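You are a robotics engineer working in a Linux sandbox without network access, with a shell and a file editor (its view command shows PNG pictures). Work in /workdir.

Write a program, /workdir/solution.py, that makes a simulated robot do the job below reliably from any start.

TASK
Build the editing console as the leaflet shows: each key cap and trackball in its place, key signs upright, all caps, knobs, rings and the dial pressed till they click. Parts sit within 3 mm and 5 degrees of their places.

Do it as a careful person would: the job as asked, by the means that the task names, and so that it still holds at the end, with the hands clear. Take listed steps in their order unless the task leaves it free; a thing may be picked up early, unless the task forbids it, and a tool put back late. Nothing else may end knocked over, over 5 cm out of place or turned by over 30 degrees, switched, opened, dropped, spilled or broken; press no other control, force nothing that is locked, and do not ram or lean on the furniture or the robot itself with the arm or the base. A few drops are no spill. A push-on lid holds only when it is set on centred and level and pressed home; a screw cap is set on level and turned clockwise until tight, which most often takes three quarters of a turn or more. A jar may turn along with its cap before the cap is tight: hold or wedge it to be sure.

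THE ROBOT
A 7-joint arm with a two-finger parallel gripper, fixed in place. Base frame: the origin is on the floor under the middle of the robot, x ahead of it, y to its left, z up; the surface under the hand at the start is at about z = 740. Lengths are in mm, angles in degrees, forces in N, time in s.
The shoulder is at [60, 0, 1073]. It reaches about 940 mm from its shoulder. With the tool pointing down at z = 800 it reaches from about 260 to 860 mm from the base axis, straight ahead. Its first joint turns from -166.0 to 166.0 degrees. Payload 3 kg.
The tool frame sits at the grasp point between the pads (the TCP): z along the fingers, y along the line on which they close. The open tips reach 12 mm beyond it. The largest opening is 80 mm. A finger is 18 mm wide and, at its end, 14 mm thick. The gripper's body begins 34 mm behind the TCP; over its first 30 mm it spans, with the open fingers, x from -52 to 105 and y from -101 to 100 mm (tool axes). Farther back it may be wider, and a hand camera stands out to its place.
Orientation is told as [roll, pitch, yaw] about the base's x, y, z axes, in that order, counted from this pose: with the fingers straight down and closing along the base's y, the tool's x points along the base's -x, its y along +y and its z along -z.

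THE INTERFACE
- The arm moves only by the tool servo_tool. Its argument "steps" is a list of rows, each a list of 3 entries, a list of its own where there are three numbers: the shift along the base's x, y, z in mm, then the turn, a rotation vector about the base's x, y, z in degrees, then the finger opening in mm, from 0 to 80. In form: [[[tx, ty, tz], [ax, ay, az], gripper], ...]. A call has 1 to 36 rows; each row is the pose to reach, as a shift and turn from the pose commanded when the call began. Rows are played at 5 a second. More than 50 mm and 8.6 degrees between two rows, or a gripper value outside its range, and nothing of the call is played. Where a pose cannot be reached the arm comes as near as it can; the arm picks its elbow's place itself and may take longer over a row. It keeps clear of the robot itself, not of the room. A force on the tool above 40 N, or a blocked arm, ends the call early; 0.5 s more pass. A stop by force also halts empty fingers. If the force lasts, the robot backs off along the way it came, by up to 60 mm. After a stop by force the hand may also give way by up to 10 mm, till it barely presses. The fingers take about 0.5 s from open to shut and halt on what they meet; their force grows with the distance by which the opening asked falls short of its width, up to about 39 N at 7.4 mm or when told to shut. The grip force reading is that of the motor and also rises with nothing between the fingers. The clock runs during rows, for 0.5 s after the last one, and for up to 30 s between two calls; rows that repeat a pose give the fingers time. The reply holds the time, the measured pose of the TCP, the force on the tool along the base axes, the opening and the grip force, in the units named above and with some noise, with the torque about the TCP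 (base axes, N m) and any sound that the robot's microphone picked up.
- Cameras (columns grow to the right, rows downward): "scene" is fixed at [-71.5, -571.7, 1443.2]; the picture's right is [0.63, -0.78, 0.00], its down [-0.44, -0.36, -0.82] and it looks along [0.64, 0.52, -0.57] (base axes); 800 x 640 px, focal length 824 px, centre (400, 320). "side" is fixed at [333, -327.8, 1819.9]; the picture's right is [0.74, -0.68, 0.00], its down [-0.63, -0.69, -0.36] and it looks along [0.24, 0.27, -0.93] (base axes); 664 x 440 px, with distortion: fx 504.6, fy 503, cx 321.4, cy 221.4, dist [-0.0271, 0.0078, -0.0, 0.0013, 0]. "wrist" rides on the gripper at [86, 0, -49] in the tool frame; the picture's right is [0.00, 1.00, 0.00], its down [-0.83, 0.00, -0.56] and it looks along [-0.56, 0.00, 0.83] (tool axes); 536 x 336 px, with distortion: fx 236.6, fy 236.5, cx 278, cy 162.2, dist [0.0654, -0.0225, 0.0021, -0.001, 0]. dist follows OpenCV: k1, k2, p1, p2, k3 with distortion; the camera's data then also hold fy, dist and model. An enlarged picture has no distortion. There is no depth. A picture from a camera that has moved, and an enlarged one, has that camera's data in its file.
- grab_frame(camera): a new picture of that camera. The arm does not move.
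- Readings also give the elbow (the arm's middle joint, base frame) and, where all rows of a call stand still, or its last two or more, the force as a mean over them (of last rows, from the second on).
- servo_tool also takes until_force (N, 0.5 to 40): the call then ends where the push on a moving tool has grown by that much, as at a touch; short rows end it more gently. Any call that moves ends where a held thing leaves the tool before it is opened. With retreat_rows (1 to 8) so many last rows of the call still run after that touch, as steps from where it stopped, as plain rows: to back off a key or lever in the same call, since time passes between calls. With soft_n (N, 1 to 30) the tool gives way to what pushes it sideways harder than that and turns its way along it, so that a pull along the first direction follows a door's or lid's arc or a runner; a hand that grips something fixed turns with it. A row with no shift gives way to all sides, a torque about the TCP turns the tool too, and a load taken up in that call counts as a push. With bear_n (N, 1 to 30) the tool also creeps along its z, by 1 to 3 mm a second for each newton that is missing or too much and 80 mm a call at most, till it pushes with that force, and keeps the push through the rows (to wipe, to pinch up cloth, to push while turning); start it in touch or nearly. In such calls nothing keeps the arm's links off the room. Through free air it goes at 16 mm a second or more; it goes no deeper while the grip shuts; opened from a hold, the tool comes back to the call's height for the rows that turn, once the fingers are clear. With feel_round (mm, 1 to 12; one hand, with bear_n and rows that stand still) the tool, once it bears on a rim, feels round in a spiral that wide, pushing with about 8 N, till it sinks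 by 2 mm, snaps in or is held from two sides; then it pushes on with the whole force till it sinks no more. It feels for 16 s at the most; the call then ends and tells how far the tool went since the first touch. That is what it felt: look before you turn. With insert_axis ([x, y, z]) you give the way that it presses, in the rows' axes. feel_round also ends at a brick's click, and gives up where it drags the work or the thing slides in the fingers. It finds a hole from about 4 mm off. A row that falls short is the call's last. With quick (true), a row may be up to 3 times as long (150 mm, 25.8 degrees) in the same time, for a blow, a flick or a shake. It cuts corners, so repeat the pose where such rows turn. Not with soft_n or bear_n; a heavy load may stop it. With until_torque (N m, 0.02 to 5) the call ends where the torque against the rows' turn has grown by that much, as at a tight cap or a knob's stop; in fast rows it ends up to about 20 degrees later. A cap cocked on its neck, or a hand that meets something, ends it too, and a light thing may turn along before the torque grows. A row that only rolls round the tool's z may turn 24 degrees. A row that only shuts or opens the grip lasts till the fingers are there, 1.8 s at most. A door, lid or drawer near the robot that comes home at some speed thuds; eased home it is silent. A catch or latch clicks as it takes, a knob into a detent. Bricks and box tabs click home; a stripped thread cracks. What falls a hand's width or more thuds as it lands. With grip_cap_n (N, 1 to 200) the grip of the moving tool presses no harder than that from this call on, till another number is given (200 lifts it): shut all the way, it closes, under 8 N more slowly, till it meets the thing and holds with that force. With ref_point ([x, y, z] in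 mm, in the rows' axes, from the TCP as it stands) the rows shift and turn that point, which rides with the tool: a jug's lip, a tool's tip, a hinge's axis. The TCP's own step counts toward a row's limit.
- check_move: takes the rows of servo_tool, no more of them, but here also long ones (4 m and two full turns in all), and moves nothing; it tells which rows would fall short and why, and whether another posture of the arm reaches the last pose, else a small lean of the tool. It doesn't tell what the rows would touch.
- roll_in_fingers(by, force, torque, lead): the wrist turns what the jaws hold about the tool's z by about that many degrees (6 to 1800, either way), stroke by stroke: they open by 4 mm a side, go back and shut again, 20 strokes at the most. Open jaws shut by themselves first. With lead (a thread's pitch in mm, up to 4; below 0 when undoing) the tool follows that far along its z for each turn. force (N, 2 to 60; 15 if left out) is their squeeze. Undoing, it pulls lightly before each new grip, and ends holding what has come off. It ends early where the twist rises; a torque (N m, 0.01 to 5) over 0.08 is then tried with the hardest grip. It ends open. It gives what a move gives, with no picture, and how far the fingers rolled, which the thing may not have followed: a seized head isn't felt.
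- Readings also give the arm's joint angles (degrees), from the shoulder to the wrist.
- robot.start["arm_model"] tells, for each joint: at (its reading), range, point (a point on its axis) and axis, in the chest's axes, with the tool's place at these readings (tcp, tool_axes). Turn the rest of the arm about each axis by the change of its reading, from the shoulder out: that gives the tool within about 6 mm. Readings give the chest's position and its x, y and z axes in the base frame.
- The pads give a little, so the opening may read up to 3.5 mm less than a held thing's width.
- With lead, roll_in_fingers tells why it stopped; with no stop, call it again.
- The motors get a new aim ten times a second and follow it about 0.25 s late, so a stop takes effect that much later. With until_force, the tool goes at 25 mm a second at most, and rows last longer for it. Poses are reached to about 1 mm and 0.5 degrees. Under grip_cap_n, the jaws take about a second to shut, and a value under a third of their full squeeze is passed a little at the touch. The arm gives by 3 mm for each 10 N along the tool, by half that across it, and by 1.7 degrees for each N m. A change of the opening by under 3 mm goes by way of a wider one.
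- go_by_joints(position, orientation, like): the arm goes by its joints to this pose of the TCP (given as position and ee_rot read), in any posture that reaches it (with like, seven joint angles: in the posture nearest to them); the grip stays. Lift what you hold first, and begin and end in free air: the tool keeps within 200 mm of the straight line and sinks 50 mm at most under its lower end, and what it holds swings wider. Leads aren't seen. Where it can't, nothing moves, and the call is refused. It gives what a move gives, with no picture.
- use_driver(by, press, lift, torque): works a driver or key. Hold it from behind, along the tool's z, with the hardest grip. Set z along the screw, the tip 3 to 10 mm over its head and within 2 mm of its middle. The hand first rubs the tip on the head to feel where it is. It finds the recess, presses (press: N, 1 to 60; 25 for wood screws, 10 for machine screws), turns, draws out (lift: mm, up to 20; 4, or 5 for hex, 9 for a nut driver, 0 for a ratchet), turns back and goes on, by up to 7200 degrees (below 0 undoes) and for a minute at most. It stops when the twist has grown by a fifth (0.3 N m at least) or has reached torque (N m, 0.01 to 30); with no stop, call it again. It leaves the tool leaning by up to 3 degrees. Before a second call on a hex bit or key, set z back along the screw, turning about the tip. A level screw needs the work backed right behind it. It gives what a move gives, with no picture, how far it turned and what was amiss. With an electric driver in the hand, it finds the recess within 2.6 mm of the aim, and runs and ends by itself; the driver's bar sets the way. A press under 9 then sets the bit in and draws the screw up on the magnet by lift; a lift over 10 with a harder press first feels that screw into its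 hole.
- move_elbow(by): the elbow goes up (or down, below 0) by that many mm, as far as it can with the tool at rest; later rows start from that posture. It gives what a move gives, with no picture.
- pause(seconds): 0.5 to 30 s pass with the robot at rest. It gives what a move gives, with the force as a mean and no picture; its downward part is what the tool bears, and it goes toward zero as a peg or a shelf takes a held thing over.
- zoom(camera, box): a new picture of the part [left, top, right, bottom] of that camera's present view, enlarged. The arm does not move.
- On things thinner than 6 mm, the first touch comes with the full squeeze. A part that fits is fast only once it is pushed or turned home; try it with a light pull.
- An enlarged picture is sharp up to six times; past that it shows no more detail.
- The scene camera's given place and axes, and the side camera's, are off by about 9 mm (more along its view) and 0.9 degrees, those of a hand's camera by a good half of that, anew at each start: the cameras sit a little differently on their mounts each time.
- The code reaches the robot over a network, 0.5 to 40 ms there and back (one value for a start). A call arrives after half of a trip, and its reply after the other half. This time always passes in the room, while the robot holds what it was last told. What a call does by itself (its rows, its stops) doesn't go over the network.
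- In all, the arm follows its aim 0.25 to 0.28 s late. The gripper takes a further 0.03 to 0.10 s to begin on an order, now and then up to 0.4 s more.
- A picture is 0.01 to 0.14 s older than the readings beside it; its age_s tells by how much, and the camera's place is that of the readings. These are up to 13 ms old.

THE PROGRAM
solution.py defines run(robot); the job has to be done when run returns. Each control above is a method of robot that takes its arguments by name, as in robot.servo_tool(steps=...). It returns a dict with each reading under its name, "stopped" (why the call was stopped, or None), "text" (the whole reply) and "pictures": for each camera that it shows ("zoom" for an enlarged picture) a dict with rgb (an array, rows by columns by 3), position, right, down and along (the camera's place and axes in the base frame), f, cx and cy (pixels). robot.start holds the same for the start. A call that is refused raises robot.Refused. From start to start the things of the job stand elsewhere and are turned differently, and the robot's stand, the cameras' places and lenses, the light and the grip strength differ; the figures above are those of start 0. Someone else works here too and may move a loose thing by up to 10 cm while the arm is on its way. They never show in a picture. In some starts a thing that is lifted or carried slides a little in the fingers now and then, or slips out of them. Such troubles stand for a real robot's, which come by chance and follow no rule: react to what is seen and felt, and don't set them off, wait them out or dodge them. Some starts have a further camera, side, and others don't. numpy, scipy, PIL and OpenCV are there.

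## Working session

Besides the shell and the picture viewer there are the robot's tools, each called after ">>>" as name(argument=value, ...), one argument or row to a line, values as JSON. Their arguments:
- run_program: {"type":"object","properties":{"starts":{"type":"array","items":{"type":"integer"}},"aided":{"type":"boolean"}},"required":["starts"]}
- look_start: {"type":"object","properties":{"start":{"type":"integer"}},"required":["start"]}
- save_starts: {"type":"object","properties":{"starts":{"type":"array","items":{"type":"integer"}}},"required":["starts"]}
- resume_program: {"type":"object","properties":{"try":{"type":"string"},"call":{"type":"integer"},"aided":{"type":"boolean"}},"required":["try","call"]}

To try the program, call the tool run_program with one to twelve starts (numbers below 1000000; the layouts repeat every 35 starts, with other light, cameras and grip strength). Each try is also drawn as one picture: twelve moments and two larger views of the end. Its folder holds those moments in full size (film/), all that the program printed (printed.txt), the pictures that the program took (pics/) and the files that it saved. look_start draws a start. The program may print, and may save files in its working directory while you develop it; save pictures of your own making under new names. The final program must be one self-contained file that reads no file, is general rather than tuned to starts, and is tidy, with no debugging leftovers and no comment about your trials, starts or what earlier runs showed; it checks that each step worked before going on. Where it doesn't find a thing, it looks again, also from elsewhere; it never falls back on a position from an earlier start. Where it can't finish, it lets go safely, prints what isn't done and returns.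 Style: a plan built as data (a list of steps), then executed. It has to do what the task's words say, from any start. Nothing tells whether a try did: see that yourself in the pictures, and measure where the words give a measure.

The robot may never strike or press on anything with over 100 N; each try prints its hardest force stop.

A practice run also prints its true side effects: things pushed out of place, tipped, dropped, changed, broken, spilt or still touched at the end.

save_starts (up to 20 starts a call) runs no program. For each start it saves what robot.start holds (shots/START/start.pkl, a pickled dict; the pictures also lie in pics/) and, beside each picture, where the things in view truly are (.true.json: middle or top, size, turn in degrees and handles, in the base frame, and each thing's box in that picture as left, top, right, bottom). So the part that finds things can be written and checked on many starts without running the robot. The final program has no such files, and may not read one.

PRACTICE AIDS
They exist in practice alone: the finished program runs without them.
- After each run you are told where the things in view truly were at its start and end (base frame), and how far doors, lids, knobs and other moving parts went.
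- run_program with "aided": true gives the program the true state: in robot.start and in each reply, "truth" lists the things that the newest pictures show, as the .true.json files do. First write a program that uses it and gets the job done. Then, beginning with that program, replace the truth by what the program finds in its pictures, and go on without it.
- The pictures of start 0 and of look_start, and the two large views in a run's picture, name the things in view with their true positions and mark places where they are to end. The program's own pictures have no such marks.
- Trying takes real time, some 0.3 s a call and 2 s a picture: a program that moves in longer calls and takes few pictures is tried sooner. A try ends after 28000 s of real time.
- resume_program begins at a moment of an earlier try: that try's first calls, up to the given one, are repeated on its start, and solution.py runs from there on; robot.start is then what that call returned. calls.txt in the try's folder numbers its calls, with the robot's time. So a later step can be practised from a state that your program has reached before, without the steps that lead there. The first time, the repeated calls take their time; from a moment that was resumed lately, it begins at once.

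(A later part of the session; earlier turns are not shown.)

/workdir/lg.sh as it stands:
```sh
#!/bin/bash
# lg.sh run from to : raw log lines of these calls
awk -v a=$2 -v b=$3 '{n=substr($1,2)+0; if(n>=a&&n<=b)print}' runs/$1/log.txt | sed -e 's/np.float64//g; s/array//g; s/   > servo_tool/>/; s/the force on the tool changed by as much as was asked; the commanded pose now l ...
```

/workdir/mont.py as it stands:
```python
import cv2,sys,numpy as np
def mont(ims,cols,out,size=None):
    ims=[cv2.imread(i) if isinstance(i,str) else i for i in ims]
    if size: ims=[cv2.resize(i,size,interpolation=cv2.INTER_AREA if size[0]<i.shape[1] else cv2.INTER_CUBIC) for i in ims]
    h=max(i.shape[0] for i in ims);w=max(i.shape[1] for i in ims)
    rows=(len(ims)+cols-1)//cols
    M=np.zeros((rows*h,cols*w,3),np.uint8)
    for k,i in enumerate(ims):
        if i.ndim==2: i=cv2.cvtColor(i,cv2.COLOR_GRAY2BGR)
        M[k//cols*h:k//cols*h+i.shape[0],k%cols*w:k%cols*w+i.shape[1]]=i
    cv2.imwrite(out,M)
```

>>> run_program(
  starts=[50,36,37,38,39,40,42,43,44,45,47,48],
)

```text
start 50: the program ran to its end; ended at 749 s after 577 calls; force stops 0; side effects: none; picture: runs/023_start50/film.png
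truly, at the start (base frame, mm): black trackball middle [695.0, -504.0, 757.0], turned -41.0 degrees; grey trackball middle [454.0, -318.0, 757.0], turned -112.0 degrees; white trackball middle [466.0, -101.0, 757.0], turned -96.0 degrees; green key cap middle [599.0, 58.0, 755.0], turned -99.0 degrees; red key cap middle [451.0, 188.0, 746.0], turned -13.0 degrees; yellow key cap middle [488.0, 92.0, 750.0], turned 153.0 degrees; blue key cap middle [689.0, 84.0, 755.0], turned -165.0 degrees; purple key cap middle [915.0, 224.0, 746.0], turned -121.0 degrees; brown key cap middle [439.0, 86.0, 746.0], turned 102.0 degrees; orange key cap middle [589.0, 209.0, 755.0], turned 53.0 degrees; white key cap middle [785.0, -58.0, 755.0], turned -150.0 degrees; teal key cap middle [755.0, 5.0, 755.0], turned 66.0 degrees; pink key cap middle [456.0, 31.0, 746.0], turned 119.0 degrees; silver ball ring middle [376.0, -320.0, 747.0], turned 1.0 degrees; silver ball ring middle [579.0, -493.0, 754.0], turned -87.0 degrees; silver ball ring middle [741.0, -395.0, 756.0], turned -76.0 degrees
truly, at the end (base frame, mm): black trackball middle [567.0, -13.0, 784.0], turned -41.0 degrees; grey trackball middle [567.0, -87.0, 784.0], turned -119.0 degrees; white trackball middle [567.0, -161.0, 784.0], turned -92.0 degrees; green key cap middle [685.0, 5.0, 788.0], turned -89.0 degrees; red key cap middle [686.0, -31.0, 788.0], turned -90.0 degrees; yellow key cap middle [686.0, -67.0, 788.0], turned -90.0 degrees; blue key cap middle [686.0, -103.0, 788.0], turned -90.0 degrees; purple key cap middle [686.0, -139.0, 788.0], turned -90.0 degrees; brown key cap middle [643.0, 5.0, 788.0], turned -89.0 degrees; orange key cap middle [644.0, -31.0, 788.0], turned -90.0 degrees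; white key cap middle [644.0, -67.0, 788.0], turned -90.0 degrees; teal key cap middle [644.0, -103.0, 788.0], turned -90.0 degrees; pink key cap middle [644.0, -139.0, 788.0], turned -91.0 degrees; silver ball ring middle [567.0, -87.0, 785.0], turned -1.0 degrees; silver ball ring middle [567.0, -161.0, 785.0], turned -87.0 degrees; silver ball ring middle [567.0, -13.0, 785.0], turned -79.0 degrees
The console is built.
 AGAIN=3 FELT=3
real 1101 cpu 91

start 36: the program ran to its end; ended at 717 s after 614 calls; force stops 0; side effects: none; picture: runs/023_start36/film.png
truly, at the start (base frame, mm): black trackball middle [785.0, -370.0, 766.0], turned -86.0 degrees; grey trackball middle [368.0, -155.0, 757.0], turned -153.0 degrees; white trackball middle [441.0, -142.0, 757.0], turned -103.0 degrees; green key cap middle [488.0, 145.0, 750.0], turned 95.0 degrees; red key cap middle [490.0, -171.0, 746.0], turned -64.0 degrees; yellow key cap middle [683.0, 176.0, 755.0], turned 47.0 degrees; blue key cap middle [741.0, 165.0, 755.0], turned 51.0 degrees; purple key cap middle [551.0, 221.0, 755.0], turned -145.0 degrees; brown key cap middle [783.0, 83.0, 755.0], turned -50.0 degrees; orange key cap middle [595.0, 253.0, 755.0], turned 114.0 degrees; white key cap middle [410.0, -58.0, 746.0], turned -83.0 degrees; teal key cap middle [429.0, 124.0, 746.0], turned 52.0 degrees; pink key cap middle [461.0, 65.0, 746.0], turned -163.0 degrees; silver ball ring middle [556.0, -423.0, 756.0], turned -141.0 degrees; silver ball ring middle [656.0, -423.0, 756.0], turned 81.0 degrees; silver ball ring middle [456.0, -409.0, 747.0], turned -53.0 degrees
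truly, at the end (base frame, mm): black trackball middle [568.0, 35.0, 784.0], turned -86.0 degrees; grey trackball middle [567.0, -39.0, 784.0], turned -152.0 degrees; white trackball middle [568.0, -113.0, 784.0], turned -101.0 degrees; green key cap middle [686.0, 53.0, 788.0], turned -90.0 degrees; red key cap middle [686.0, 17.0, 788.0], turned -90.0 degrees; yellow key cap middle [686.0, -19.0, 788.0], turned -90.0 degrees; blue key cap middle [686.0, -55.0, 788.0], turned -90.0 degrees; purple key cap middle [686.0, -91.0, 788.0], turned -90.0 degrees; brown key cap middle [644.0, 53.0, 788.0], turned -90.0 degrees; orange key cap middle [644.0, 17.0, 788.0], turned -90.0 degrees; white key cap middle [644.0, -19.0, 788.0], turned -90.0 degrees; teal key cap middle [644.0, -55.0, 788.0], turned -90.0 degrees; pink key cap middle [644.0, -91.0, 788.0], turned -90.0 degrees; silver ball ring middle [567.0, 35.0, 785.0], turned -141.0 degrees; silver ball ring middle [656.0, -423.0, 756.0], turned 81.0 degrees; silver ball ring middle [567.0, -39.0, 785.0], turned -54.0 degrees
Stopped: the fingers did not get hold of the ball ring. Not fitted: ball ring, shuttle ring, dial.
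[76] fingers did not get hold of the green cap; [434] fingers did not get hold of the ball ring; [447] fingers did not get hold of the ball ring; [479] fingers did not get hold of the ball ring; [491] fingers did not get hold of the ball ring; [503] fingers did not get hold of the ball ring; [515] f AGAIN=3 FELT=3
real 1006 cpu 61

start 37: the program ran to its end; ended at 632 s after 505 calls; force stops 1, the hardest at 40 N; side effects: none; picture: runs/023_start37/film.png
truly, at the start (base frame, mm): black trackball middle [773.0, -326.0, 766.0], turned 158.0 degrees; grey trackball middle [691.0, -297.0, 766.0], turned 32.0 degrees; white trackball middle [694.0, -370.0, 757.0], turned -118.0 degrees; green key cap middle [767.0, 161.0, 755.0], turned -67.0 degrees; red key cap middle [412.0, 122.0, 746.0], turned 31.0 degrees; yellow key cap middle [782.0, 241.0, 755.0], turned -104.0 degrees; blue key cap middle [433.0, 225.0, 746.0], turned 69.0 degrees; purple key cap middle [617.0, 340.0, 755.0], turned -84.0 degrees; brown key cap middle [856.0, 308.0, 746.0], turned 92.0 degrees; orange key cap middle [442.0, -33.0, 746.0], turned 108.0 degrees; white key cap middle [442.0, 13.0, 746.0], turned -34.0 degrees; teal key cap middle [752.0, 87.0, 755.0], turned -120.0 degrees; pink key cap middle [388.0, 263.0, 746.0], turned -117.0 degrees; silver ball ring middle [615.0, -288.0, 756.0], turned -78.0 degrees; silver ball ring middle [435.0, -328.0, 747.0], turned 148.0 degrees; silver ball ring middle [418.0, -183.0, 747.0], turned -100.0 degrees
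truly, at the end (base frame, mm): black trackball middle [567.0, 136.0, 784.0], turned 158.0 degrees; grey trackball middle [567.0, 62.0, 784.0], turned 44.0 degrees; white trackball middle [567.0, -11.0, 784.0], turned -118.0 degrees; green key cap middle [685.0, 155.0, 788.0], turned -90.0 degrees; red key cap middle [685.0, 119.0, 788.0], turned -90.0 degrees; yellow key cap middle [686.0, 83.0, 788.0], turned -90.0 degrees; blue key cap middle [686.0, 47.0, 788.0], turned -90.0 degrees; purple key cap middle [686.0, 11.0, 788.0], turned -90.0 degrees; brown key cap middle [643.0, 155.0, 788.0], turned -89.0 degrees; orange key cap middle [643.0, 119.0, 788.0], turned -89.0 degrees; white key cap middle [644.0, 83.0, 788.0], turned -90.0 degrees; teal key cap middle [644.0, 47.0, 788.0], turned -90.0 degrees; pink key cap middle [644.0, 11.0, 788.0], turned -90.0 degrees; silver ball ring middle [566.0, 137.0, 785.0], turned -78.0 degrees; silver ball ring middle [567.0, 63.0, 785.0], turned 178.0 degrees; silver ball ring middle [567.0, -11.0, 785.0], turned -68.0 degrees
The console is built.
[92] red cap has moved AGAIN=1 FELT=4
real 1032 cpu 60

start 38: the program ran to its end; ended at 600 s after 484 calls; force stops 0; side effects: none; picture: runs/023_start38/film.png
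truly, at the start (base frame, mm): black trackball middle [479.0, -204.0, 757.0], turned 74.0 degrees; grey trackball middle [765.0, -340.0, 766.0], turned 162.0 degrees; white trackball middle [456.0, -304.0, 757.0], turned 115.0 degrees; green key cap middle [428.0, 139.0, 746.0], turned -113.0 degrees; red key cap middle [745.0, 187.0, 755.0], turned -135.0 degrees; yellow key cap middle [608.0, 166.0, 755.0], turned 137.0 degrees; blue key cap middle [711.0, 127.0, 755.0], turned -145.0 degrees; purple key cap middle [421.0, 81.0, 746.0], turned 150.0 degrees; brown key cap middle [816.0, -107.0, 755.0], turned 27.0 degrees; orange key cap middle [833.0, 15.0, 755.0], turned 177.0 degrees; white key cap middle [498.0, -18.0, 746.0], turned -62.0 degrees; teal key cap middle [587.0, 230.0, 751.0], turned 173.0 degrees; pink key cap middle [543.0, -108.0, 751.0], turned 163.0 degrees; silver ball ring middle [563.0, -411.0, 756.0], turned -19.0 degrees; silver ball ring middle [466.0, -499.0, 747.0], turned 31.0 degrees; silver ball ring middle [807.0, -414.0, 756.0], turned 73.0 degrees
truly, at the end (base frame, mm): black trackball middle [617.0, -13.0, 784.0], turned 65.0 degrees; grey trackball middle [617.0, -87.0, 784.0], turned 161.0 degrees; white trackball middle [618.0, -161.0, 784.0], turned 116.0 degrees; green key cap middle [736.0, 5.0, 788.0], turned -90.0 degrees; red key cap middle [736.0, -31.0, 788.0], turned -90.0 degrees; yellow key cap middle [736.0, -67.0, 788.0], turned -90.0 degrees; blue key cap middle [736.0, -103.0, 788.0], turned -90.0 degrees; purple key cap middle [736.0, -139.0, 788.0], turned -90.0 degrees; brown key cap middle [694.0, 5.0, 788.0], turned -90.0 degrees; orange key cap middle [694.0, -31.0, 788.0], turned -90.0 degrees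; white key cap middle [694.0, -67.0, 788.0], turned -90.0 degrees; teal key cap middle [694.0, -103.0, 788.0], turned -90.0 degrees; pink key cap middle [694.0, -139.0, 788.0], turned -90.0 degrees; silver ball ring middle [617.0, -87.0, 785.0], turned 10.0 degrees; silver ball ring middle [617.0, -13.0, 785.0], turned 31.0 degrees; silver ball ring middle [617.0, -161.0, 785.0], turned 62.0 degrees
The console is built.
 AGAIN=2 FELT=2
real 863 cpu 65

start 39: the program ran to its end; ended at 601 s after 461 calls; force stops 0; side effects: none; picture: runs/023_start39/film.png
truly, at the start (base frame, mm): black trackball middle [407.0, -279.0, 757.0], turned 160.0 degrees; grey trackball middle [452.0, -376.0, 757.0], turned -25.0 degrees; white trackball middle [713.0, -316.0, 766.0], turned -172.0 degrees; green key cap middle [651.0, 218.0, 755.0], turned -127.0 degrees; red key cap middle [431.0, -55.0, 746.0], turned -124.0 degrees; yellow key cap middle [355.0, 146.0, 746.0], turned 22.0 degrees; blue key cap middle [575.0, 177.0, 755.0], turned 132.0 degrees; purple key cap middle [471.0, -104.0, 746.0], turned 171.0 degrees; brown key cap middle [754.0, 87.0, 755.0], turned -121.0 degrees; orange key cap middle [411.0, 19.0, 746.0], turned -32.0 degrees; white key cap middle [461.0, 80.0, 746.0], turned 124.0 degrees; teal key cap middle [443.0, 278.0, 746.0], turned -7.0 degrees; pink key cap middle [713.0, 165.0, 755.0], turned 34.0 degrees; silver ball ring middle [632.0, -391.0, 754.0], turned -40.0 degrees; silver ball ring middle [444.0, -210.0, 747.0], turned 99.0 degrees; silver ball ring middle [758.0, -396.0, 753.0], turned 21.0 degrees
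truly, at the end (base frame, mm): black trackball middle [567.0, 87.0, 784.0], turned 162.0 degrees; grey trackball middle [567.0, 13.0, 784.0], turned -26.0 degrees; white trackball middle [568.0, -61.0, 784.0], turned -173.0 degrees; green key cap middle [686.0, 106.0, 788.0], turned -89.0 degrees; red key cap middle [686.0, 70.0, 788.0], turned -91.0 degrees; yellow key cap middle [686.0, 34.0, 788.0], turned -90.0 degrees; blue key cap middle [686.0, -2.0, 788.0], turned -90.0 degrees; purple key cap middle [686.0, -38.0, 788.0], turned -90.0 degrees; brown key cap middle [644.0, 106.0, 788.0], turned -91.0 degrees; orange key cap middle [644.0, 70.0, 788.0], turned -89.0 degrees; white key cap middle [644.0, 34.0, 788.0], turned -90.0 degrees; teal key cap middle [644.0, -2.0, 788.0], turned -90.0 degrees; pink key cap middle [644.0, -38.0, 788.0], turned -90.0 degrees; silver ball ring middle [567.0, 13.0, 785.0], turned -39.0 degrees; silver ball ring middle [567.0, 87.0, 785.0], turned 101.0 degrees; silver ball ring middle [567.0, -61.0, 785.0], turned 25.0 degrees
The console is built.
 FELT=5
real 900 cpu 59

start 40: the program ran to its end; ended at 726 s after 562 calls; force stops 2, the hardest at 40 N; side effects: none; picture: runs/023_start40/film.png
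truly, at the start (base frame, mm): black trackball middle [787.0, -205.0, 766.0], turned -21.0 degrees; grey trackball middle [631.0, -278.0, 757.0], turned -68.0 degrees; white trackball middle [763.0, 81.0, 766.0], turned 60.0 degrees; green key cap middle [460.0, 189.0, 746.0], turned 121.0 degrees; red key cap middle [578.0, 331.0, 755.0], turned 120.0 degrees; yellow key cap middle [569.0, 402.0, 755.0], turned -65.0 degrees; blue key cap middle [632.0, 321.0, 755.0], turned -78.0 degrees; purple key cap middle [687.0, 489.0, 750.0], turned 168.0 degrees; brown key cap middle [764.0, 298.0, 755.0], turned -39.0 degrees; orange key cap middle [362.0, 435.0, 746.0], turned -8.0 degrees; white key cap middle [445.0, 292.0, 746.0], turned 34.0 degrees; teal key cap middle [435.0, 335.0, 746.0], turned 66.0 degrees; pink key cap middle [582.0, 454.0, 755.0], turned 29.0 degrees; silver ball ring middle [685.0, -152.0, 756.0], turned 40.0 degrees; silver ball ring middle [448.0, -45.0, 747.0], turned 16.0 degrees; silver ball ring middle [410.0, -204.0, 747.0], turned -78.0 degrees
truly, at the end (base frame, mm): black trackball middle [562.0, 237.0, 784.0], turned -21.0 degrees; grey trackball middle [562.0, 163.0, 784.0], turned -67.0 degrees; white trackball middle [562.0, 89.0, 784.0], turned 60.0 degrees; green key cap middle [681.0, 255.0, 788.0], turned -90.0 degrees; red key cap middle [681.0, 219.0, 788.0], turned -90.0 degrees; yellow key cap middle [681.0, 183.0, 788.0], turned -90.0 degrees; blue key cap middle [681.0, 147.0, 788.0], turned -90.0 degrees; purple key cap middle [681.0, 111.0, 788.0], turned -91.0 degrees; brown key cap middle [639.0, 255.0, 788.0], turned -90.0 degrees; orange key cap middle [639.0, 219.0, 788.0], turned -91.0 degrees; white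 key cap middle [639.0, 183.0, 788.0], turned -90.0 degrees; teal key cap middle [639.0, 147.0, 788.0], turned -89.0 degrees; pink key cap middle [639.0, 111.0, 788.0], turned -90.0 degrees; silver ball ring middle [562.0, 237.0, 785.0], turned 41.0 degrees; silver ball ring middle [562.0, 163.0, 785.0], turned 46.0 degrees; silver ball ring middle [562.0, 89.0, 785.0], turned -78.0 degrees
The console is built.
[318] part slipped out of the fingers AGAIN=4 FELT=7 'pop=1
real 1008 cpu 65

start 42: the program ran to its end; ended at 587 s after 482 calls; force stops 0; side effects: none; picture: runs/023_start42/film.png
truly, at the start (base frame, mm): black trackball middle [573.0, 368.0, 766.0], turned 135.0 degrees; grey trackball middle [518.0, 215.0, 757.0], turned -30.0 degrees; white trackball middle [552.0, 288.0, 766.0], turned 86.0 degrees; green key cap middle [117.0, 670.0, 755.0], turned -156.0 degrees; red key cap middle [234.0, 429.0, 746.0], turned 88.0 degrees; yellow key cap middle [313.0, 757.0, 755.0], turned -142.0 degrees; blue key cap middle [75.0, 504.0, 746.0], turned -136.0 degrees; purple key cap middle [218.0, 487.0, 746.0], turned 60.0 degrees; brown key cap middle [433.0, 701.0, 755.0], turned -154.0 degrees; orange key cap middle [454.0, 666.0, 755.0], turned 176.0 degrees; white key cap middle [276.0, 357.0, 746.0], turned 1.0 degrees; teal key cap middle [131.0, 501.0, 746.0], turned 46.0 degrees; pink key cap middle [244.0, 746.0, 755.0], turned 92.0 degrees; silver ball ring middle [387.0, 263.0, 747.0], turned -43.0 degrees; silver ball ring middle [680.0, 394.0, 756.0], turned -161.0 degrees; silver ball ring middle [737.0, 290.0, 747.0], turned -5.0 degrees
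truly, at the end (base frame, mm): black trackball middle [306.0, 565.0, 784.0], turned 138.0 degrees; grey trackball middle [358.0, 513.0, 784.0], turned -30.0 degrees; white trackball middle [410.0, 461.0, 784.0], turned 83.0 degrees; green key cap middle [377.0, 662.0, 788.0], turned -44.0 degrees; red key cap middle [403.0, 637.0, 788.0], turned -46.0 degrees; yellow key cap middle [428.0, 611.0, 788.0], turned -45.0 degrees; blue key cap middle [454.0, 586.0, 788.0], turned -44.0 degrees; purple key cap middle [479.0, 560.0, 788.0], turned -45.0 degrees; brown key cap middle [348.0, 633.0, 788.0], turned -45.0 degrees; orange key cap middle [373.0, 607.0, 788.0], turned -44.0 degrees; white key cap middle [398.0, 582.0, 788.0], turned -45.0 degrees; teal key cap middle [424.0, 556.0, 788.0], turned -45.0 degrees; pink key cap middle [449.0, 531.0, 788.0], turned -46.0 degrees; silver ball ring middle [358.0, 513.0, 785.0], turned -39.0 degrees; silver ball ring middle [306.0, 565.0, 785.0], turned -161.0 degrees; silver ball ring middle [410.0, 461.0, 785.0], turned -4.0 degrees
The console is built.
 AGAIN=2 FELT=2 'pop=1
real 892 cpu 59

start 43: the program ran to its end; ended at 611 s after 482 calls; force stops 0; side effects: none; picture: runs/023_start43/film.png
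truly, at the start (base frame, mm): black trackball middle [509.0, -279.0, 757.0], turned -58.0 degrees; grey trackball middle [467.0, -123.0, 757.0], turned 135.0 degrees; white trackball middle [751.0, -309.0, 766.0], turned 2.0 degrees; green key cap middle [506.0, 170.0, 746.0], turned 110.0 degrees; red key cap middle [490.0, 321.0, 746.0], turned 151.0 degrees; yellow key cap middle [789.0, 127.0, 755.0], turned -176.0 degrees; blue key cap middle [531.0, -118.0, 746.0], turned -119.0 degrees; purple key cap middle [764.0, 176.0, 755.0], turned 115.0 degrees; brown key cap middle [831.0, 74.0, 755.0], turned -49.0 degrees; orange key cap middle [572.0, 237.0, 755.0], turned -5.0 degrees; white key cap middle [747.0, 285.0, 755.0], turned -117.0 degrees; teal key cap middle [540.0, 178.0, 750.0], turned 93.0 degrees; pink key cap middle [455.0, 211.0, 746.0], turned 78.0 degrees; silver ball ring middle [685.0, -378.0, 756.0], turned -73.0 degrees; silver ball ring middle [797.0, -425.0, 747.0], turned -91.0 degrees; silver ball ring middle [581.0, -305.0, 756.0], turned 1.0 degrees
truly, at the end (base frame, mm): black trackball middle [617.0, 87.0, 784.0], turned -58.0 degrees; grey trackball middle [617.0, 13.0, 784.0], turned 136.0 degrees; white trackball middle [617.0, -61.0, 784.0], turned -2.0 degrees; green key cap middle [736.0, 105.0, 788.0], turned -91.0 degrees; red key cap middle [736.0, 69.0, 788.0], turned -90.0 degrees; yellow key cap middle [736.0, 33.0, 788.0], turned -90.0 degrees; blue key cap middle [736.0, -3.0, 788.0], turned -90.0 degrees; purple key cap middle [736.0, -39.0, 788.0], turned -90.0 degrees; brown key cap middle [694.0, 105.0, 788.0], turned -90.0 degrees; orange key cap middle [694.0, 69.0, 788.0], turned -90.0 degrees;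 white key cap middle [694.0, 33.0, 788.0], turned -90.0 degrees; teal key cap middle [694.0, -3.0, 788.0], turned -90.0 degrees; pink key cap middle [694.0, -39.0, 788.0], turned -90.0 degrees; silver ball ring middle [617.0, 87.0, 785.0], turned -74.0 degrees; silver ball ring middle [617.0, -61.0, 785.0], turned -89.0 degrees; silver ball ring middle [617.0, 13.0, 785.0], turned -3.0 degrees
The console is built.
 AGAIN=2 FELT=3
real 988 cpu 61

start 44: the program ran to its end; ended at 501 s after 449 calls; force stops 0; side effects: none; picture: runs/023_start44/film.png
truly, at the start (base frame, mm): black trackball middle [514.0, -469.0, 757.0], turned 108.0 degrees; grey trackball middle [447.0, -274.0, 757.0], turned 172.0 degrees; white trackball middle [679.0, -455.0, 757.0], turned 26.0 degrees; green key cap middle [472.0, 61.0, 746.0], turned 151.0 degrees; red key cap middle [734.0, 210.0, 755.0], turned 29.0 degrees; yellow key cap middle [427.0, 197.0, 746.0], turned -17.0 degrees; blue key cap middle [736.0, 147.0, 755.0], turned 116.0 degrees; purple key cap middle [778.0, -34.0, 755.0], turned -41.0 degrees; brown key cap middle [744.0, 21.0, 755.0], turned -61.0 degrees; orange key cap middle [741.0, 60.0, 755.0], turned -177.0 degrees; white key cap middle [416.0, 19.0, 746.0], turned 0.0 degrees; teal key cap middle [627.0, 127.0, 755.0], turned 125.0 degrees; pink key cap middle [550.0, 221.0, 755.0], turned -23.0 degrees; silver ball ring middle [757.0, -441.0, 754.0], turned 142.0 degrees; silver ball ring middle [535.0, -345.0, 756.0], turned 85.0 degrees; silver ball ring middle [403.0, -403.0, 747.0], turned 155.0 degrees
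truly, at the end (base frame, mm): black trackball middle [514.0, -469.0, 757.0], turned 108.0 degrees; grey trackball middle [447.0, -274.0, 757.0], turned 172.0 degrees; white trackball middle [679.0, -455.0, 757.0], turned 26.0 degrees; green key cap middle [685.0, 56.0, 788.0], turned -90.0 degrees; red key cap middle [685.0, 20.0, 788.0], turned -89.0 degrees; yellow key cap middle [685.0, -16.0, 788.0], turned -89.0 degrees; blue key cap middle [686.0, -52.0, 788.0], turned -90.0 degrees; purple key cap middle [686.0, -88.0, 788.0], turned -91.0 degrees; brown key cap middle [643.0, 55.0, 788.0], turned -90.0 degrees; orange key cap middle [643.0, 19.0, 788.0], turned -90.0 degrees; white key cap middle [643.0, -17.0, 788.0], turned -91.0 degrees; teal key cap middle [644.0, -53.0, 788.0], turned -90.0 degrees; pink key cap middle [644.0, -89.0, 788.0], turned -90.0 degrees; silver ball ring middle [758.0, -441.0, 754.0], turned 141.0 degrees; silver ball ring middle [535.0, -345.0, 756.0], turned 85.0 degrees; silver ball ring middle [403.0, -403.0, 747.0], turned 155.0 degrees
Stopped: the fingers did not get hold of the black ball. Not fitted: black ball, grey ball, white ball, ball ring, ball ring, ball ring, shuttle ring, dial.
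[309] fingers did not get hold of the black ball; [322] fingers did not get hold of the black ball; [334] fingers did not get hold of the black ball; [347] fingers did not get hold of the black ball; [359] fingers did not get hold of the black ball; [371] fingers did not get hold of the black ball; 
real 818 cpu 59

start 45: the program ran to its end; ended at 837 s after 774 calls; force stops 0; side effects: none; picture: runs/023_start45/film.png
truly, at the start (base frame, mm): black trackball middle [767.0, -422.0, 757.0], turned 80.0 degrees; grey trackball middle [502.0, -332.0, 757.0], turned 159.0 degrees; white trackball middle [524.0, -167.0, 757.0], turned 84.0 degrees; green key cap middle [426.0, 189.0, 746.0], turned -170.0 degrees; red key cap middle [494.0, 116.0, 746.0], turned -18.0 degrees; yellow key cap middle [610.0, 234.0, 755.0], turned -157.0 degrees; blue key cap middle [524.0, 29.0, 746.0], turned -23.0 degrees; purple key cap middle [452.0, 1.0, 746.0], turned -82.0 degrees; brown key cap middle [701.0, 305.0, 755.0], turned 39.0 degrees; orange key cap middle [826.0, -27.0, 755.0], turned 152.0 degrees; white key cap middle [763.0, 328.0, 751.0], turned -180.0 degrees; teal key cap middle [660.0, 280.0, 755.0], turned -80.0 degrees; pink key cap middle [800.0, 91.0, 755.0], turned 148.0 degrees; silver ball ring middle [493.0, -72.0, 747.0], turned 67.0 degrees; silver ball ring middle [536.0, -257.0, 753.0], turned 113.0 degrees; silver ball ring middle [526.0, -407.0, 747.0], turned -71.0 degrees
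truly, at the end (base frame, mm): black trackball middle [767.0, -422.0, 757.0], turned 80.0 degrees; grey trackball middle [502.0, -332.0, 757.0], turned 159.0 degrees; white trackball middle [524.0, -167.0, 757.0], turned 84.0 degrees; green key cap middle [737.0, 104.0, 788.0], turned -90.0 degrees; red key cap middle [737.0, 68.0, 788.0], turned -90.0 degrees; yellow key cap middle [737.0, 32.0, 788.0], turned -90.0 degrees; blue key cap middle [737.0, -4.0, 788.0], turned -91.0 degrees; purple key cap middle [737.0, -40.0, 788.0], turned -90.0 degrees; brown key cap middle [695.0, 104.0, 788.0], turned -90.0 degrees; orange key cap middle [695.0, 68.0, 788.0], turned -91.0 degrees; white key cap middle [695.0, 32.0, 788.0], turned -91.0 degrees; teal key cap middle [695.0, -4.0, 787.0], turned -90.0 degrees; pink key cap middle [695.0, -40.0, 788.0], turned -90.0 degrees; silver ball ring middle [493.0, -72.0, 747.0], turned 67.0 degrees; silver ball ring middle [537.0, -257.0, 753.0], turned 113.0 degrees; silver ball ring middle [526.0, -407.0, 747.0], turned -71.0 degrees
Stopped: the fingers did not get hold of the dial. Not fitted: black ball, grey ball, white ball, ball ring, ball ring, ball ring, shuttle ring, dial.
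[166] blue cap has moved; [531] fingers did not get hold of the dial; [551] fingers did not get hold of the dial; [567] fingers did not get hold of the dial; [593] fingers did not get hold of the dial; [613] fingers did not get hold of the dial; [639] fingers did not get hold of the dial; [657] fing AGAIN=2 FELT=5
real 1163 cpu 157

start 47: the program ran to its end; ended at 590 s after 442 calls; force stops 0; side effects: none; picture: runs/023_start47/film.png
truly, at the start (base frame, mm): black trackball middle [551.0, -324.0, 766.0], turned -155.0 degrees; grey trackball middle [447.0, -259.0, 757.0], turned 108.0 degrees; white trackball middle [356.0, -255.0, 757.0], turned -45.0 degrees; green key cap middle [635.0, 203.0, 755.0], turned 123.0 degrees; red key cap middle [770.0, -80.0, 755.0], turned 137.0 degrees; yellow key cap middle [767.0, 66.0, 755.0], turned -8.0 degrees; blue key cap middle [336.0, 155.0, 746.0], turned -22.0 degrees; purple key cap middle [636.0, 288.0, 750.0], turned -3.0 degrees; brown key cap middle [718.0, 197.0, 755.0], turned 81.0 degrees; orange key cap middle [453.0, -31.0, 746.0], turned 65.0 degrees; white key cap middle [571.0, 126.0, 755.0], turned -17.0 degrees; teal key cap middle [429.0, 122.0, 746.0], turned -101.0 degrees; pink key cap middle [492.0, 206.0, 751.0], turned 113.0 degrees; silver ball ring middle [532.0, -445.0, 753.0], turned -143.0 degrees; silver ball ring middle [422.0, -117.0, 747.0], turned 119.0 degrees; silver ball ring middle [752.0, -364.0, 756.0], turned -139.0 degrees
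truly, at the end (base frame, mm): black trackball middle [552.0, -324.0, 766.0], turned -155.0 degrees; grey trackball middle [447.0, -259.0, 757.0], turned 108.0 degrees; white trackball middle [356.0, -255.0, 757.0], turned -45.0 degrees; green key cap middle [687.0, 55.0, 788.0], turned -90.0 degrees; red key cap middle [687.0, 19.0, 788.0], turned -90.0 degrees; yellow key cap middle [687.0, -17.0, 788.0], turned -89.0 degrees; blue key cap middle [687.0, -53.0, 788.0], turned -90.0 degrees; purple key cap middle [686.0, -89.0, 788.0], turned -90.0 degrees; brown key cap middle [645.0, 55.0, 788.0], turned -90.0 degrees; orange key cap middle [645.0, 19.0, 788.0], turned -91.0 degrees; white key cap middle [645.0, -17.0, 788.0], turned -90.0 degrees; teal key cap middle [645.0, -53.0, 788.0], turned -90.0 degrees; pink key cap middle [644.0, -89.0, 788.0], turned -90.0 degrees; silver ball ring middle [532.0, -446.0, 753.0], turned -144.0 degrees; silver ball ring middle [422.0, -117.0, 747.0], turned 119.0 degrees; silver ball ring middle [752.0, -364.0, 756.0], turned -139.0 degrees
Stopped: the black ball was not found. Not fitted: black ball, grey ball, white ball, ball ring, ball ring, ball ring, shuttle ring, dial.
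[90] part slipped out of the fingers AGAIN=1 FELT=3
real 882 cpu 86

start 48: the program ran to its end; ended at 629 s after 505 calls; force stops 1, the hardest at 40 N; side effects: none; picture: runs/023_start48/film.png
truly, at the start (base frame, mm): black trackball middle [466.0, 236.0, 757.0], turned -65.0 degrees; grey trackball middle [445.0, 150.0, 757.0], turned -49.0 degrees; white trackball middle [655.0, 74.0, 757.0], turned 139.0 degrees; green key cap middle [249.0, 453.0, 746.0], turned 33.0 degrees; red key cap middle [165.0, 449.0, 746.0], turned 35.0 degrees; yellow key cap middle [220.0, 420.0, 746.0], turned 141.0 degrees; blue key cap middle [220.0, 691.0, 750.0], turned 28.0 degrees; purple key cap middle [598.0, 571.0, 755.0], turned -17.0 degrees; brown key cap middle [334.0, 716.0, 755.0], turned -44.0 degrees; orange key cap middle [377.0, 353.0, 746.0], turned -83.0 degrees; white key cap middle [438.0, 701.0, 755.0], turned 116.0 degrees; teal key cap middle [544.0, 613.0, 755.0], turned -131.0 degrees; pink key cap middle [500.0, 619.0, 755.0], turned 43.0 degrees; silver ball ring middle [767.0, 323.0, 756.0], turned 29.0 degrees; silver ball ring middle [763.0, 213.0, 754.0], turned 49.0 degrees; silver ball ring middle [719.0, 145.0, 752.0], turned 143.0 degrees
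truly, at the end (base frame, mm): black trackball middle [375.0, 498.0, 784.0], turned -52.0 degrees; grey trackball middle [428.0, 446.0, 784.0], turned -48.0 degrees; white trackball middle [480.0, 393.0, 784.0], turned 139.0 degrees; green key cap middle [446.0, 595.0, 788.0], turned -45.0 degrees; red key cap middle [472.0, 569.0, 788.0], turned -44.0 degrees; yellow key cap middle [497.0, 544.0, 788.0], turned -45.0 degrees; blue key cap middle [523.0, 518.0, 787.0], turned -45.0 degrees; purple key cap middle [548.0, 493.0, 788.0], turned -46.0 degrees; brown key cap middle [416.0, 565.0, 788.0], turned -45.0 degrees; orange key cap middle [442.0, 540.0, 788.0], turned -46.0 degrees; white key cap middle [468.0, 514.0, 788.0], turned -45.0 degrees; teal key cap middle [493.0, 489.0, 788.0], turned -45.0 degrees; pink key cap middle [519.0, 463.0, 788.0], turned -46.0 degrees; silver ball ring middle [375.0, 498.0, 785.0], turned 24.0 degrees; silver ball ring middle [480.0, 393.0, 785.0], turned 49.0 degrees; silver ball ring middle [427.0, 445.0, 785.0], turned 143.0 degrees
The console is built.
 AGAIN=4 FELT=2 PRESSED HOME=1
real 979 cpu 60
```

```bash
cd /workdir && cat > ev.sh <<'E'
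#!/bin/bash
# ev.sh run from to : event lines
grep -v '   >' runs/$1/log.txt | grep -v 'calibration\|kept\|holes\|sign ' | sed -e 's/np.float64//g; s/array//g' | awk -v a=$2 -v b=$3 '{n=substr($1,2)+0; if(n>=a&&n<=b)print}' | grep -v 'shapes \[[^,]*$' | cut -c1-150
E
chmod +x ev.sh; for r in runs/023*; do ./ev.sh ${r#runs/} 20 28 | grep 'shapes\|PHANTOM' | tr '\n' ' ' | tr -d '()'; echo; done; ./ev.sh 023_start44 296 322; echo; ./ev.sh 023_start47 300 500 | grep -v survey | tail -12; echo;  ./ev.sh 023_start36 66 76;  ./ev.sh 023_start36 420 447
```

```text
[24] shapes [0.41, None, None, None, None, None] [24] PHANTOM None 
[24] shapes [None, None, None, None, None, None] [24] PHANTOM None 
[22] shapes [0.36, None, None, None, None, None] [22] PHANTOM None 
[24] shapes [0.4, None, None, None, None, None] [24] PHANTOM None 
[24] shapes [0.41, None, None, None, None, None] [24] PHANTOM None 
[22] shapes [None, None, None, None, None, None] [22] PHANTOM None 
[22] shapes [None, None, None, None, None, None] [22] PHANTOM None 
[24] shapes [None, None, None, None, None, None] [24] PHANTOM None 
[22] shapes [None, None, None, None, None, None] [22] PHANTOM None 
[24] shapes [None, None, None, None, None, None] [24] PHANTOM None 
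[22] shapes [None, None, None, None, None, None] [22] PHANTOM None 
[24] shapes [0.38, None, None, None, None, None] [24] PHANTOM None 
[297] examine <black ball? [-100.3 -389.3   15.6] tilt 0 yaw 0 s=0.57 c=0.6> -> <? [ -99.9 -390.5   17. ] tilt 0 yaw 0 s=0.88 c=0.0> #71
[297] is <black ball [ -99.9 -390.5   17. ] tilt 0 yaw 0 s=0.88 c=0.4> True 2 #72
[301] shapes [(0.41), None, None, (0.72), (0.15), None]
[301] examine <ball ring? [-100.6 -388.6    6.9] tilt 4 yaw -0 s=0.35 c=1.1> -> <? [-100.5 -389.6   17. ] tilt 0 yaw 0 s=0.72 c=0.0> #73
[301] is <black ball [-100.5 -389.6   17. ] tilt 0 yaw 0 s=0.72 c=0.3> True 2 #74
[302] grasp [0.  0.  5.5] pitch 0.00 (([0., 0., 0.]), (-14.993145659095363)) 43.00
[306] sees black ball [-0.3   0.57  0.  ] 0.00 0.73 #75
[309] TROUBLE the fingers did not get hold of the black ball
[314] examine <black ball [-100.5 -389.6   17. ] tilt 0 yaw 0 s=0.72 c=0.3> -> <? [ -99.9 -390.7   17. ] tilt 0 yaw 0 s=0.85 c=0.0> #76
[314] is <black ball [ -99.9 -390.7   17. ] tilt 0 yaw 0 s=0.85 c=0.2> True 2 #77
[315] grasp [0. 0. 7.] pitch 0.00 (([0., 0., 0.]), (0.006058806511120451)) 43.00
[319] sees black ball [-0.61  1.44  0.  ] 0.00 0.67 #78
[322] TROUBLE the fingers did not get hold of the black ball

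[349] DONE knob
[351] drift (([ 0.58, -0.03]), (-0.04814714085751491)) #80
[355] shapes [(0.38), (0.35), (0.45), (0.92), (0.29), (0.19)]
[355] examine <black ball? [-192.8  -36.6   19.4] tilt 0 yaw 0 s=0.45 c=1.5> -> <? [-193.3  -36.9    7.7] tilt 0 yaw 0 s=0.92 c=0.0> #81
[355] is <ball ring [-193.3  -36.9    7.7] tilt 0 yaw 0 s=0.92 c=0.6> True 2 #82
[363] shapes [(0.35), (0.32), (0.47), (0.89), (0.33), None]
[363] examine <grey ball? [-193.   -36.5   19.6] tilt 0 yaw 0 s=0.45 c=1.5> -> <? [-193.2  -37.2    8.1] tilt 0 yaw 0 s=0.89 c=0.0> #84
[363] is <ball ring [-193.2  -37.2    8.1] tilt 0 yaw 0 s=0.89 c=0.7> True 2 #85
[371] shapes [None, None, None, None, None, None]
[371] examine <black ball? [-47.7 -32.1  42.4] tilt 0 yaw -0 s=0.55 c=0.8> -> None #87
[375] shapes [None, None, None, None, None, None]
[375] examine <black ball? [-47.6  43.3  42.2] tilt 0 yaw 0 s=0.59 c=0.4> -> None #88

[67] is <green cap [-127.2  225.1   10.1] tilt 91 yaw 43 s=0.85 c=0.5> True 3 #12
[69] grasp [3. 0. 7.] pitch 60.81 (([  3.04, -29.85,   0.  ]), (4.546660631238522)) 29.00
[73] sees green cap [-0.26 -0.03  0.  ] 0.00 0.91 #13
[76] TROUBLE the fingers did not get hold of the green cap
[422] sees ball ring [0.08 0.25 0.  ] 0.00 0.89 #104
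[422] DONE ball ring
[426] examine <ball ring? [-159.5 -328.6    6.7] tilt 0 yaw -0 s=0.93 c=0.6> -> <? [-159.4 -328.5    7.5] tilt 0 yaw -0 s=0.86 c=0.0> #105
[426] is <ball ring [-159.4 -328.5    7.5] tilt 0 yaw -0 s=0.86 c=0.8> True 2 #106
[427] grasp [0. 0. 7.] pitch -0.00 (([0., 0., 0.]), (134.99695798561146)) 65.00
[431] sees ball ring [-0.07 -0.15  0.  ] 0.00 0.73 #107
[434] TROUBLE the fingers did not get hold of the ball ring
[438] examine <ball ring [-159.4 -328.5    7.5] tilt 0 yaw -0 s=0.86 c=0.8> -> <? [-159.6 -328.5    7.5] tilt 0 yaw 0 s=0.82 c=0.0> #108
[438] is <ball ring [-159.6 -328.5    7.5] tilt 0 yaw 0 s=0.82 c=0.6> True 2 #109
[439] grasp [0. 0. 7.] pitch 0.00 (([0., 0., 0.]), (150.07468535523813)) 65.00
[443] sees ball ring [ 0.31 -0.03  0.  ] 0.00 0.89 #110
[447] TROUBLE the fingers did not get hold of the ball ring
```

```bash
cd /workdir && ./lg.sh 023_start44 307 309 330; ./lg.sh 023_start36 74 76 330; ./lg.sh 023_start36 432 434 330; ./ev.sh 023_start45 380 531 | grep -v 'survey\|shapes' | tail -14; grep -h 'passed its limit' runs/023*/log.txt | cut -c1-200; grep -H -B2 -A1 "'pop" runs/023*/log.txt | sed -e 's/q \[[^]]*\]//; s/runs.023_//; s/log.txt//; s/servo_tool//; s/the commanded pose.*{/{/' | cut -c1-260
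```

```text
[307] > 28 [-41.5 -30.9 -83.2] {'until_force': 5.0} t 388.30 [551.8, -440.2, 837.3] [0.0, -0.1, -13.8] F [-0.4, 0.0, -0.1] w 42.80 0.00 q [-163.7, -93.1, 91.1, 95.9, 93.3, 89.1, -65.8]  {'out of reach, approached as far as the arm can': 'row 4 (row 4: joint 1 at its end (1 is at the shoulder); short by 4.0 mm and 0.0 degrees)'}
[308] > 1 [0. 0. 0.]  t 389.20 [551.8, -440.2, 837.3] [0.0, -0.1, -13.8] F [0.1, 0.1, -0.6] w 0.00 27.10 q [-163.7, -93.1, 91.1, 95.9, 93.3, 89.1, -65.8]  {'mean force': [-0.07, 0.0, 0.05]}
[309] > 1 [0. 0. 0.]  t 390.50 [551.9, -440.2, 837.3] [0.0, -0.1, -13.8] F [0.0, 0.2, 0.0] w 42.60 0.10 q [-163.7, -93.1, 91.1, 95.9, 93.3, 89.1, -65.8]  {'mean force': [-0.02, 0.2, 0.14]}
[309] TROUBLE the fingers did not get hold of the black ball
[74] > 7 [ -0.6  -0.3 -23.4] {'until_force': 5.0} t 106.80 [487.0, 146.2, 779.2] [0.4, -29.6, 4.3] F [0.3, 0.2, 0.5] w 29.10 0.10 q [46.3, 31.8, -22.6, 155.7, 0.2, -32.8, 25.0]  {'out of reach, approached as far as the arm can': 'row 2 (row 2: joint 6 at its end (1 is at the shoulder); short by 4.0 mm and 0.0 degrees)'}
[75] > 1 [0. 0. 0.]  t 107.70 [487.1, 146.2, 779.2] [0.4, -29.6, 4.3] F [0.7, 0.2, 0.7] w 0.00 25.90 q [46.3, 31.8, -22.6, 155.7, 0.2, -32.8, 25.0]  {'mean force': [0.26, 0.03, 0.01]}
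[76] > 1 [0. 0. 0.]  t 108.70 [487.0, 146.2, 779.2] [0.4, -29.6, 4.3] F [0.1, -0.8, 0.5] w 28.80 0.00 q [46.3, 31.8, -22.6, 155.7, 0.2, -32.8, 25.0]  {'mean force': [-0.04, -0.07, -0.03]}
[76] TROUBLE the fingers did not get hold of the green cap
[432] > 27 [ 29.  -11.  -88.7] {'until_force': 5.0} t 551.80 [428.1, -396.6, 841.2] [1.1, -0.2, 125.5] F [-0.1, -0.9, -0.6] w 64.50 0.10 q [-163.9, -44.5, 117.3, 124.7, 55.7, 47.6, -208.5]  {'out of reach, approached as far as the arm can': 'row 2 (row 2: joint 1, 7 at its end (1 is at the shoulder); short by 4.0 mm and 1.0 degr
[433] > 1 [0. 0. 0.]  t 552.90 [428.2, -396.6, 841.2] [1.1, -0.2, 125.5] F [-0.2, 0.3, -0.7] w 0.10 27.00 q [-163.9, -44.5, 117.3, 124.6, 55.7, 47.6, -208.5]  {'mean force': [-0.09, -0.02, -0.04]}
[434] > 1 [0. 0. 0.]  t 554.10 [428.2, -396.6, 841.2] [1.1, -0.2, 125.5] F [0.7, -0.4, -0.3] w 65.00 0.10 q [-163.9, -44.5, 117.3, 124.6, 55.7, 47.6, -208.5]  {'mean force': [0.22, -0.18, -0.02]}
[434] TROUBLE the fingers did not get hold of the ball ring
[424] is <ball ring [-128.2 -227.    13. ] tilt 11 yaw 180 s=0.81 c=0.7> True 2 #102
[436] examine <grey ball? [-138.6 -377.    20.1] tilt 0 yaw -0 s=0.44 c=1.0> -> <? [-138.2 -376.4    7.5] tilt 0 yaw -0 s=0.91 c=0.0> #105
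[436] is <ball ring [-138.2 -376.4    7.5] tilt 0 yaw -0 s=0.91 c=0.5> True 2 #106
[448] examine <grey ball? [-172.2  -42.4   19.6] tilt 0 yaw 0 s=0.48 c=1.0> -> <? [-171.9  -42.5    7.5] tilt 0 yaw 0 s=0.89 c=0.0> #109
[448] is <ball ring [-171.9  -42.5    7.5] tilt 0 yaw 0 s=0.89 c=0.6> True 2 #110
[452] examine <black ball? [-47.9 -32.7  42.4] tilt 0 yaw -0 s=0.57 c=0.9> -> None #111
[463] examine <black ball? [-48.1  42.7  42.6] tilt 0 yaw 0 s=0.57 c=0.7> -> None #113
[478] examine <black ball? [ 103.2 -392.9   14.2] tilt 0 yaw 0 s=0.70 c=0.3> -> <? [ 102.9 -392.3   17. ] tilt 0 yaw 0 s=0.85 c=0.0> #116
[478] is <black ball [ 102.9 -392.3   17. ] tilt 0 yaw 0 s=0.85 c=0.4> True 2 #117
[523] examine <dial? [  69.6 -317.2   18.5] tilt 5 yaw -0 s=0.64 c=0.3> -> <? [  69.4 -317.    20. ] tilt 0 yaw 2 s=0.64 c=0.0> #118
[523] is <dial [  69.4 -317.    20. ] tilt 0 yaw 2 s=0.64 c=0.8> True 2 #119
[524] grasp [0.  0.  5.5] pitch -0.00 (([-0.,  0.,  0.]), (46.55551542332458)) 45.00
[528] sees dial [-0.45 -0.16  0.  ] 0.05 0.58 #120
[531] TROUBLE the fingers did not get hold of the dial
[289]    > servo_tool 7 [  0.5   0.5 -23.1] {'until_force': 5.0} t 367.70 [388.5, 264.4, 752.5] [0.0, 0.0, 63.3] F [-0.8, -0.5, 0.7] w 29.60 0.20 q [20.7, 24.7, 11.8, 147.4, -30.6, 9.7, -1.7] stopped 
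[215]    > servo_tool 2 [0. 0. 0.] {'bear_n': 9.0, 'insert_axis': [0.0, 0.0, -1.0], 'feel_round': 4.0} t 295.40 [691.6, 106.4, 798.8] [0.0, -0.2, 89.4] F [-0.5, 0.3, 0.2] w 19.60 38.00 q [-123.4, -57.
[215] FELT [ 5.47 -3.47  5.24] stopped in row 2: the force on the tool passed its limit at 40 N (the readings are from after the stop); the commanded pose is now the measured one
[221]    > servo_tool 2 [0. 0. 0.] {'bear_n': 9.0, 'insert_axis': [0.0, 0.0, -1.0], 'feel_round': 4.0} t 308.40 [691.4, 107.3, 798.8] [-0.1, 0.0, 89.9] F [0.1, -0.9, 1.1] w 19.60 37.60 q [-123.1, -57.
[221] FELT [ 5.27 -2.57  5.24] stopped in row 2: the force on the tool passed its limit at 40 N (the readings are from after the stop); the commanded pose is now the measured one
[459]    > servo_tool 1 [0. 0. 0.]  t 574.80 [480.9, 393.9, 789.5] [-0.1, -1.3, -15.0] F [0.2, -0.9, 0.1] w 67.80 0.20 q [36.7, 31.9, 6.0, 120.7, -9.4, 27.2, 65.2] stopped in row 1: the force on the t
start40/-[207]    >  7 [ -0.5  -0.6 -22.3] {'until_force': 5.0} t 280.30 [680.6, 110.4, 793.6] [-0.2, -0.1, 90.1] F [-0.4, -0.4, -0.1] w 28.70 0.00   
start40/-[208]    >  1 [0. 0. 0.]  t 281.20 [681.1, 110.1, 794.0] [0.2, 0.2, 90.1] F [0.1, -0.8, 1.9] w 19.70 38.20   {'mean force': [0.55, -0.15, 1.19]}
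start40/:[209]    >  5 [ 4.8 -0.2 31.6]  t 282.80 [685.6, 110.5, 825.8] [-0.2, -0.2, 89.7] F [0.0, 0.6, -0.4] w 19.60 37.80   {'heard': 'pop'}
start40/-[210] in hand [ 0.    0.21 -0.5 ] 0.0 s=0.76; [-0.63  0.16 -0.08] 1.8 s=0.76;  #46
--
start42/-[190] sign ('brown cap', 'brown cap') [0.97 0.  ] [0.1 0. ]
start42/-[191]    >  7 [ -0.9   0.3 -24.1] {'until_force': 5.0} t 240.10 [346.3, 632.7, 792.2] [-0.1, 0.1, 135.6] F [-0.3, -0.3, 0.2] w 29.20 0.00   
start42/:[192]    >  1 [0. 0. 0.]  t 241.00 [346.6, 632.8, 792.3] [-0.1, 0.1, 135.6] F [0.3, -0.1, 0.3] w 19.80 43.90   {'mean force': [0.16, 0.0, -0.19], 'heard': 'pop'}
start42/-[193]    >  5 [-1.1  3.4 32.1]  t 242.50 [347.1, 636.9, 824.8] [0.3, -0.1, 135.1] F [-0.2, 0.6, 0.3] w 19.80 44.00   
```

```bash
cd /workdir && cat >> dv.py <<'E'
import re
def joints(run):
    out=[]
    for l in open(f'runs/{run}/log.txt'):
        m=re.match(r'\[(\d+)\]\s+> (\w+).* t ([\d.]+) (\[[^]]*\]) (\[[^]]*\]).* q (\[[^]]*\])',l)
        if m: out.append([int(m[1]),*eval(m[4]),*eval(m[5]),*eval(m[6])])
    return np.array(out)
E
python3 - <<E
from dv import *
im=np.full((12*110,1400,3),255,np.uint8)
for r,run in enumerate(sorted(glob.glob('runs/023*'))):
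    J=joints(run[5:]); y0=r*110+55
    cv2.line(im,(0,y0),(1400,y0),(200,200,200)); cv2.putText(im,run[9:],(1320,y0-30),0,.45,(0,0,0))
    for v,c in ((J[:,9],(0,0,255)),(J[:,8],(0,160,0)),(J[:,11],(255,0,0))):
        cv2.polylines(im,[np.int32(np.c_[J[:,0]*2.2,y0-v*.33])],False,c)
cv2.imwrite('v/k.png',im)
J=joints('023_start44'); print(J[:34].round().astype(int)[:,[0,1,2,3,6,7,8,9,10,11,12,13]][::2])
E
```

```text
[[   1  613  -29 1044    0    7    3  -10  119    0   58   -3]
 [   5  669  130  908    0   17   24   -5  111    3   45   10]
 [   9  617  -19  902    0   -2   12    0  140    5    5   -7]
 [  13  643 -191  910    0  -10   23   -8  113    4   44  -21]
 [  17  648  -93  888   75  -15   22    6  118   -4   40  -81]
 [  21  605  -28  892  150  -24   16   21  128   -9   37 -147]
 [  25  426 -212 1058    0  -45  -14   17  133   -4   73  -27]
 [  29  426 -215 1056    0  -45  -13   17  133   -4   73  -28]
 [  33  426   50 1058    0  -31  -26   35  140   15   78   -6]
 [  37  578  317 1066    0  -17   25   55   96  -15   78   42]
 [  41  580   55 1064    0  -44    3   51  116   -1   73    7]
 [  45  579 -212 1064    0  -58   10   40  108  -10   74  -15]
 [  49  676 -432 1086    0  -54   43   33   59  -21   81  -27]
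 [  53  733 -217 1072    0  -40   38   35   68  -22   84   -7]
 [  57  732   50 1073    0  -26   31   40   81  -19   80   15]
 [  61  524  134  856  -30  -23   15   37  141  -19   28   60]
 [  65  472   62  785  -29  -24   20   26  150  -35   15   63]]
```

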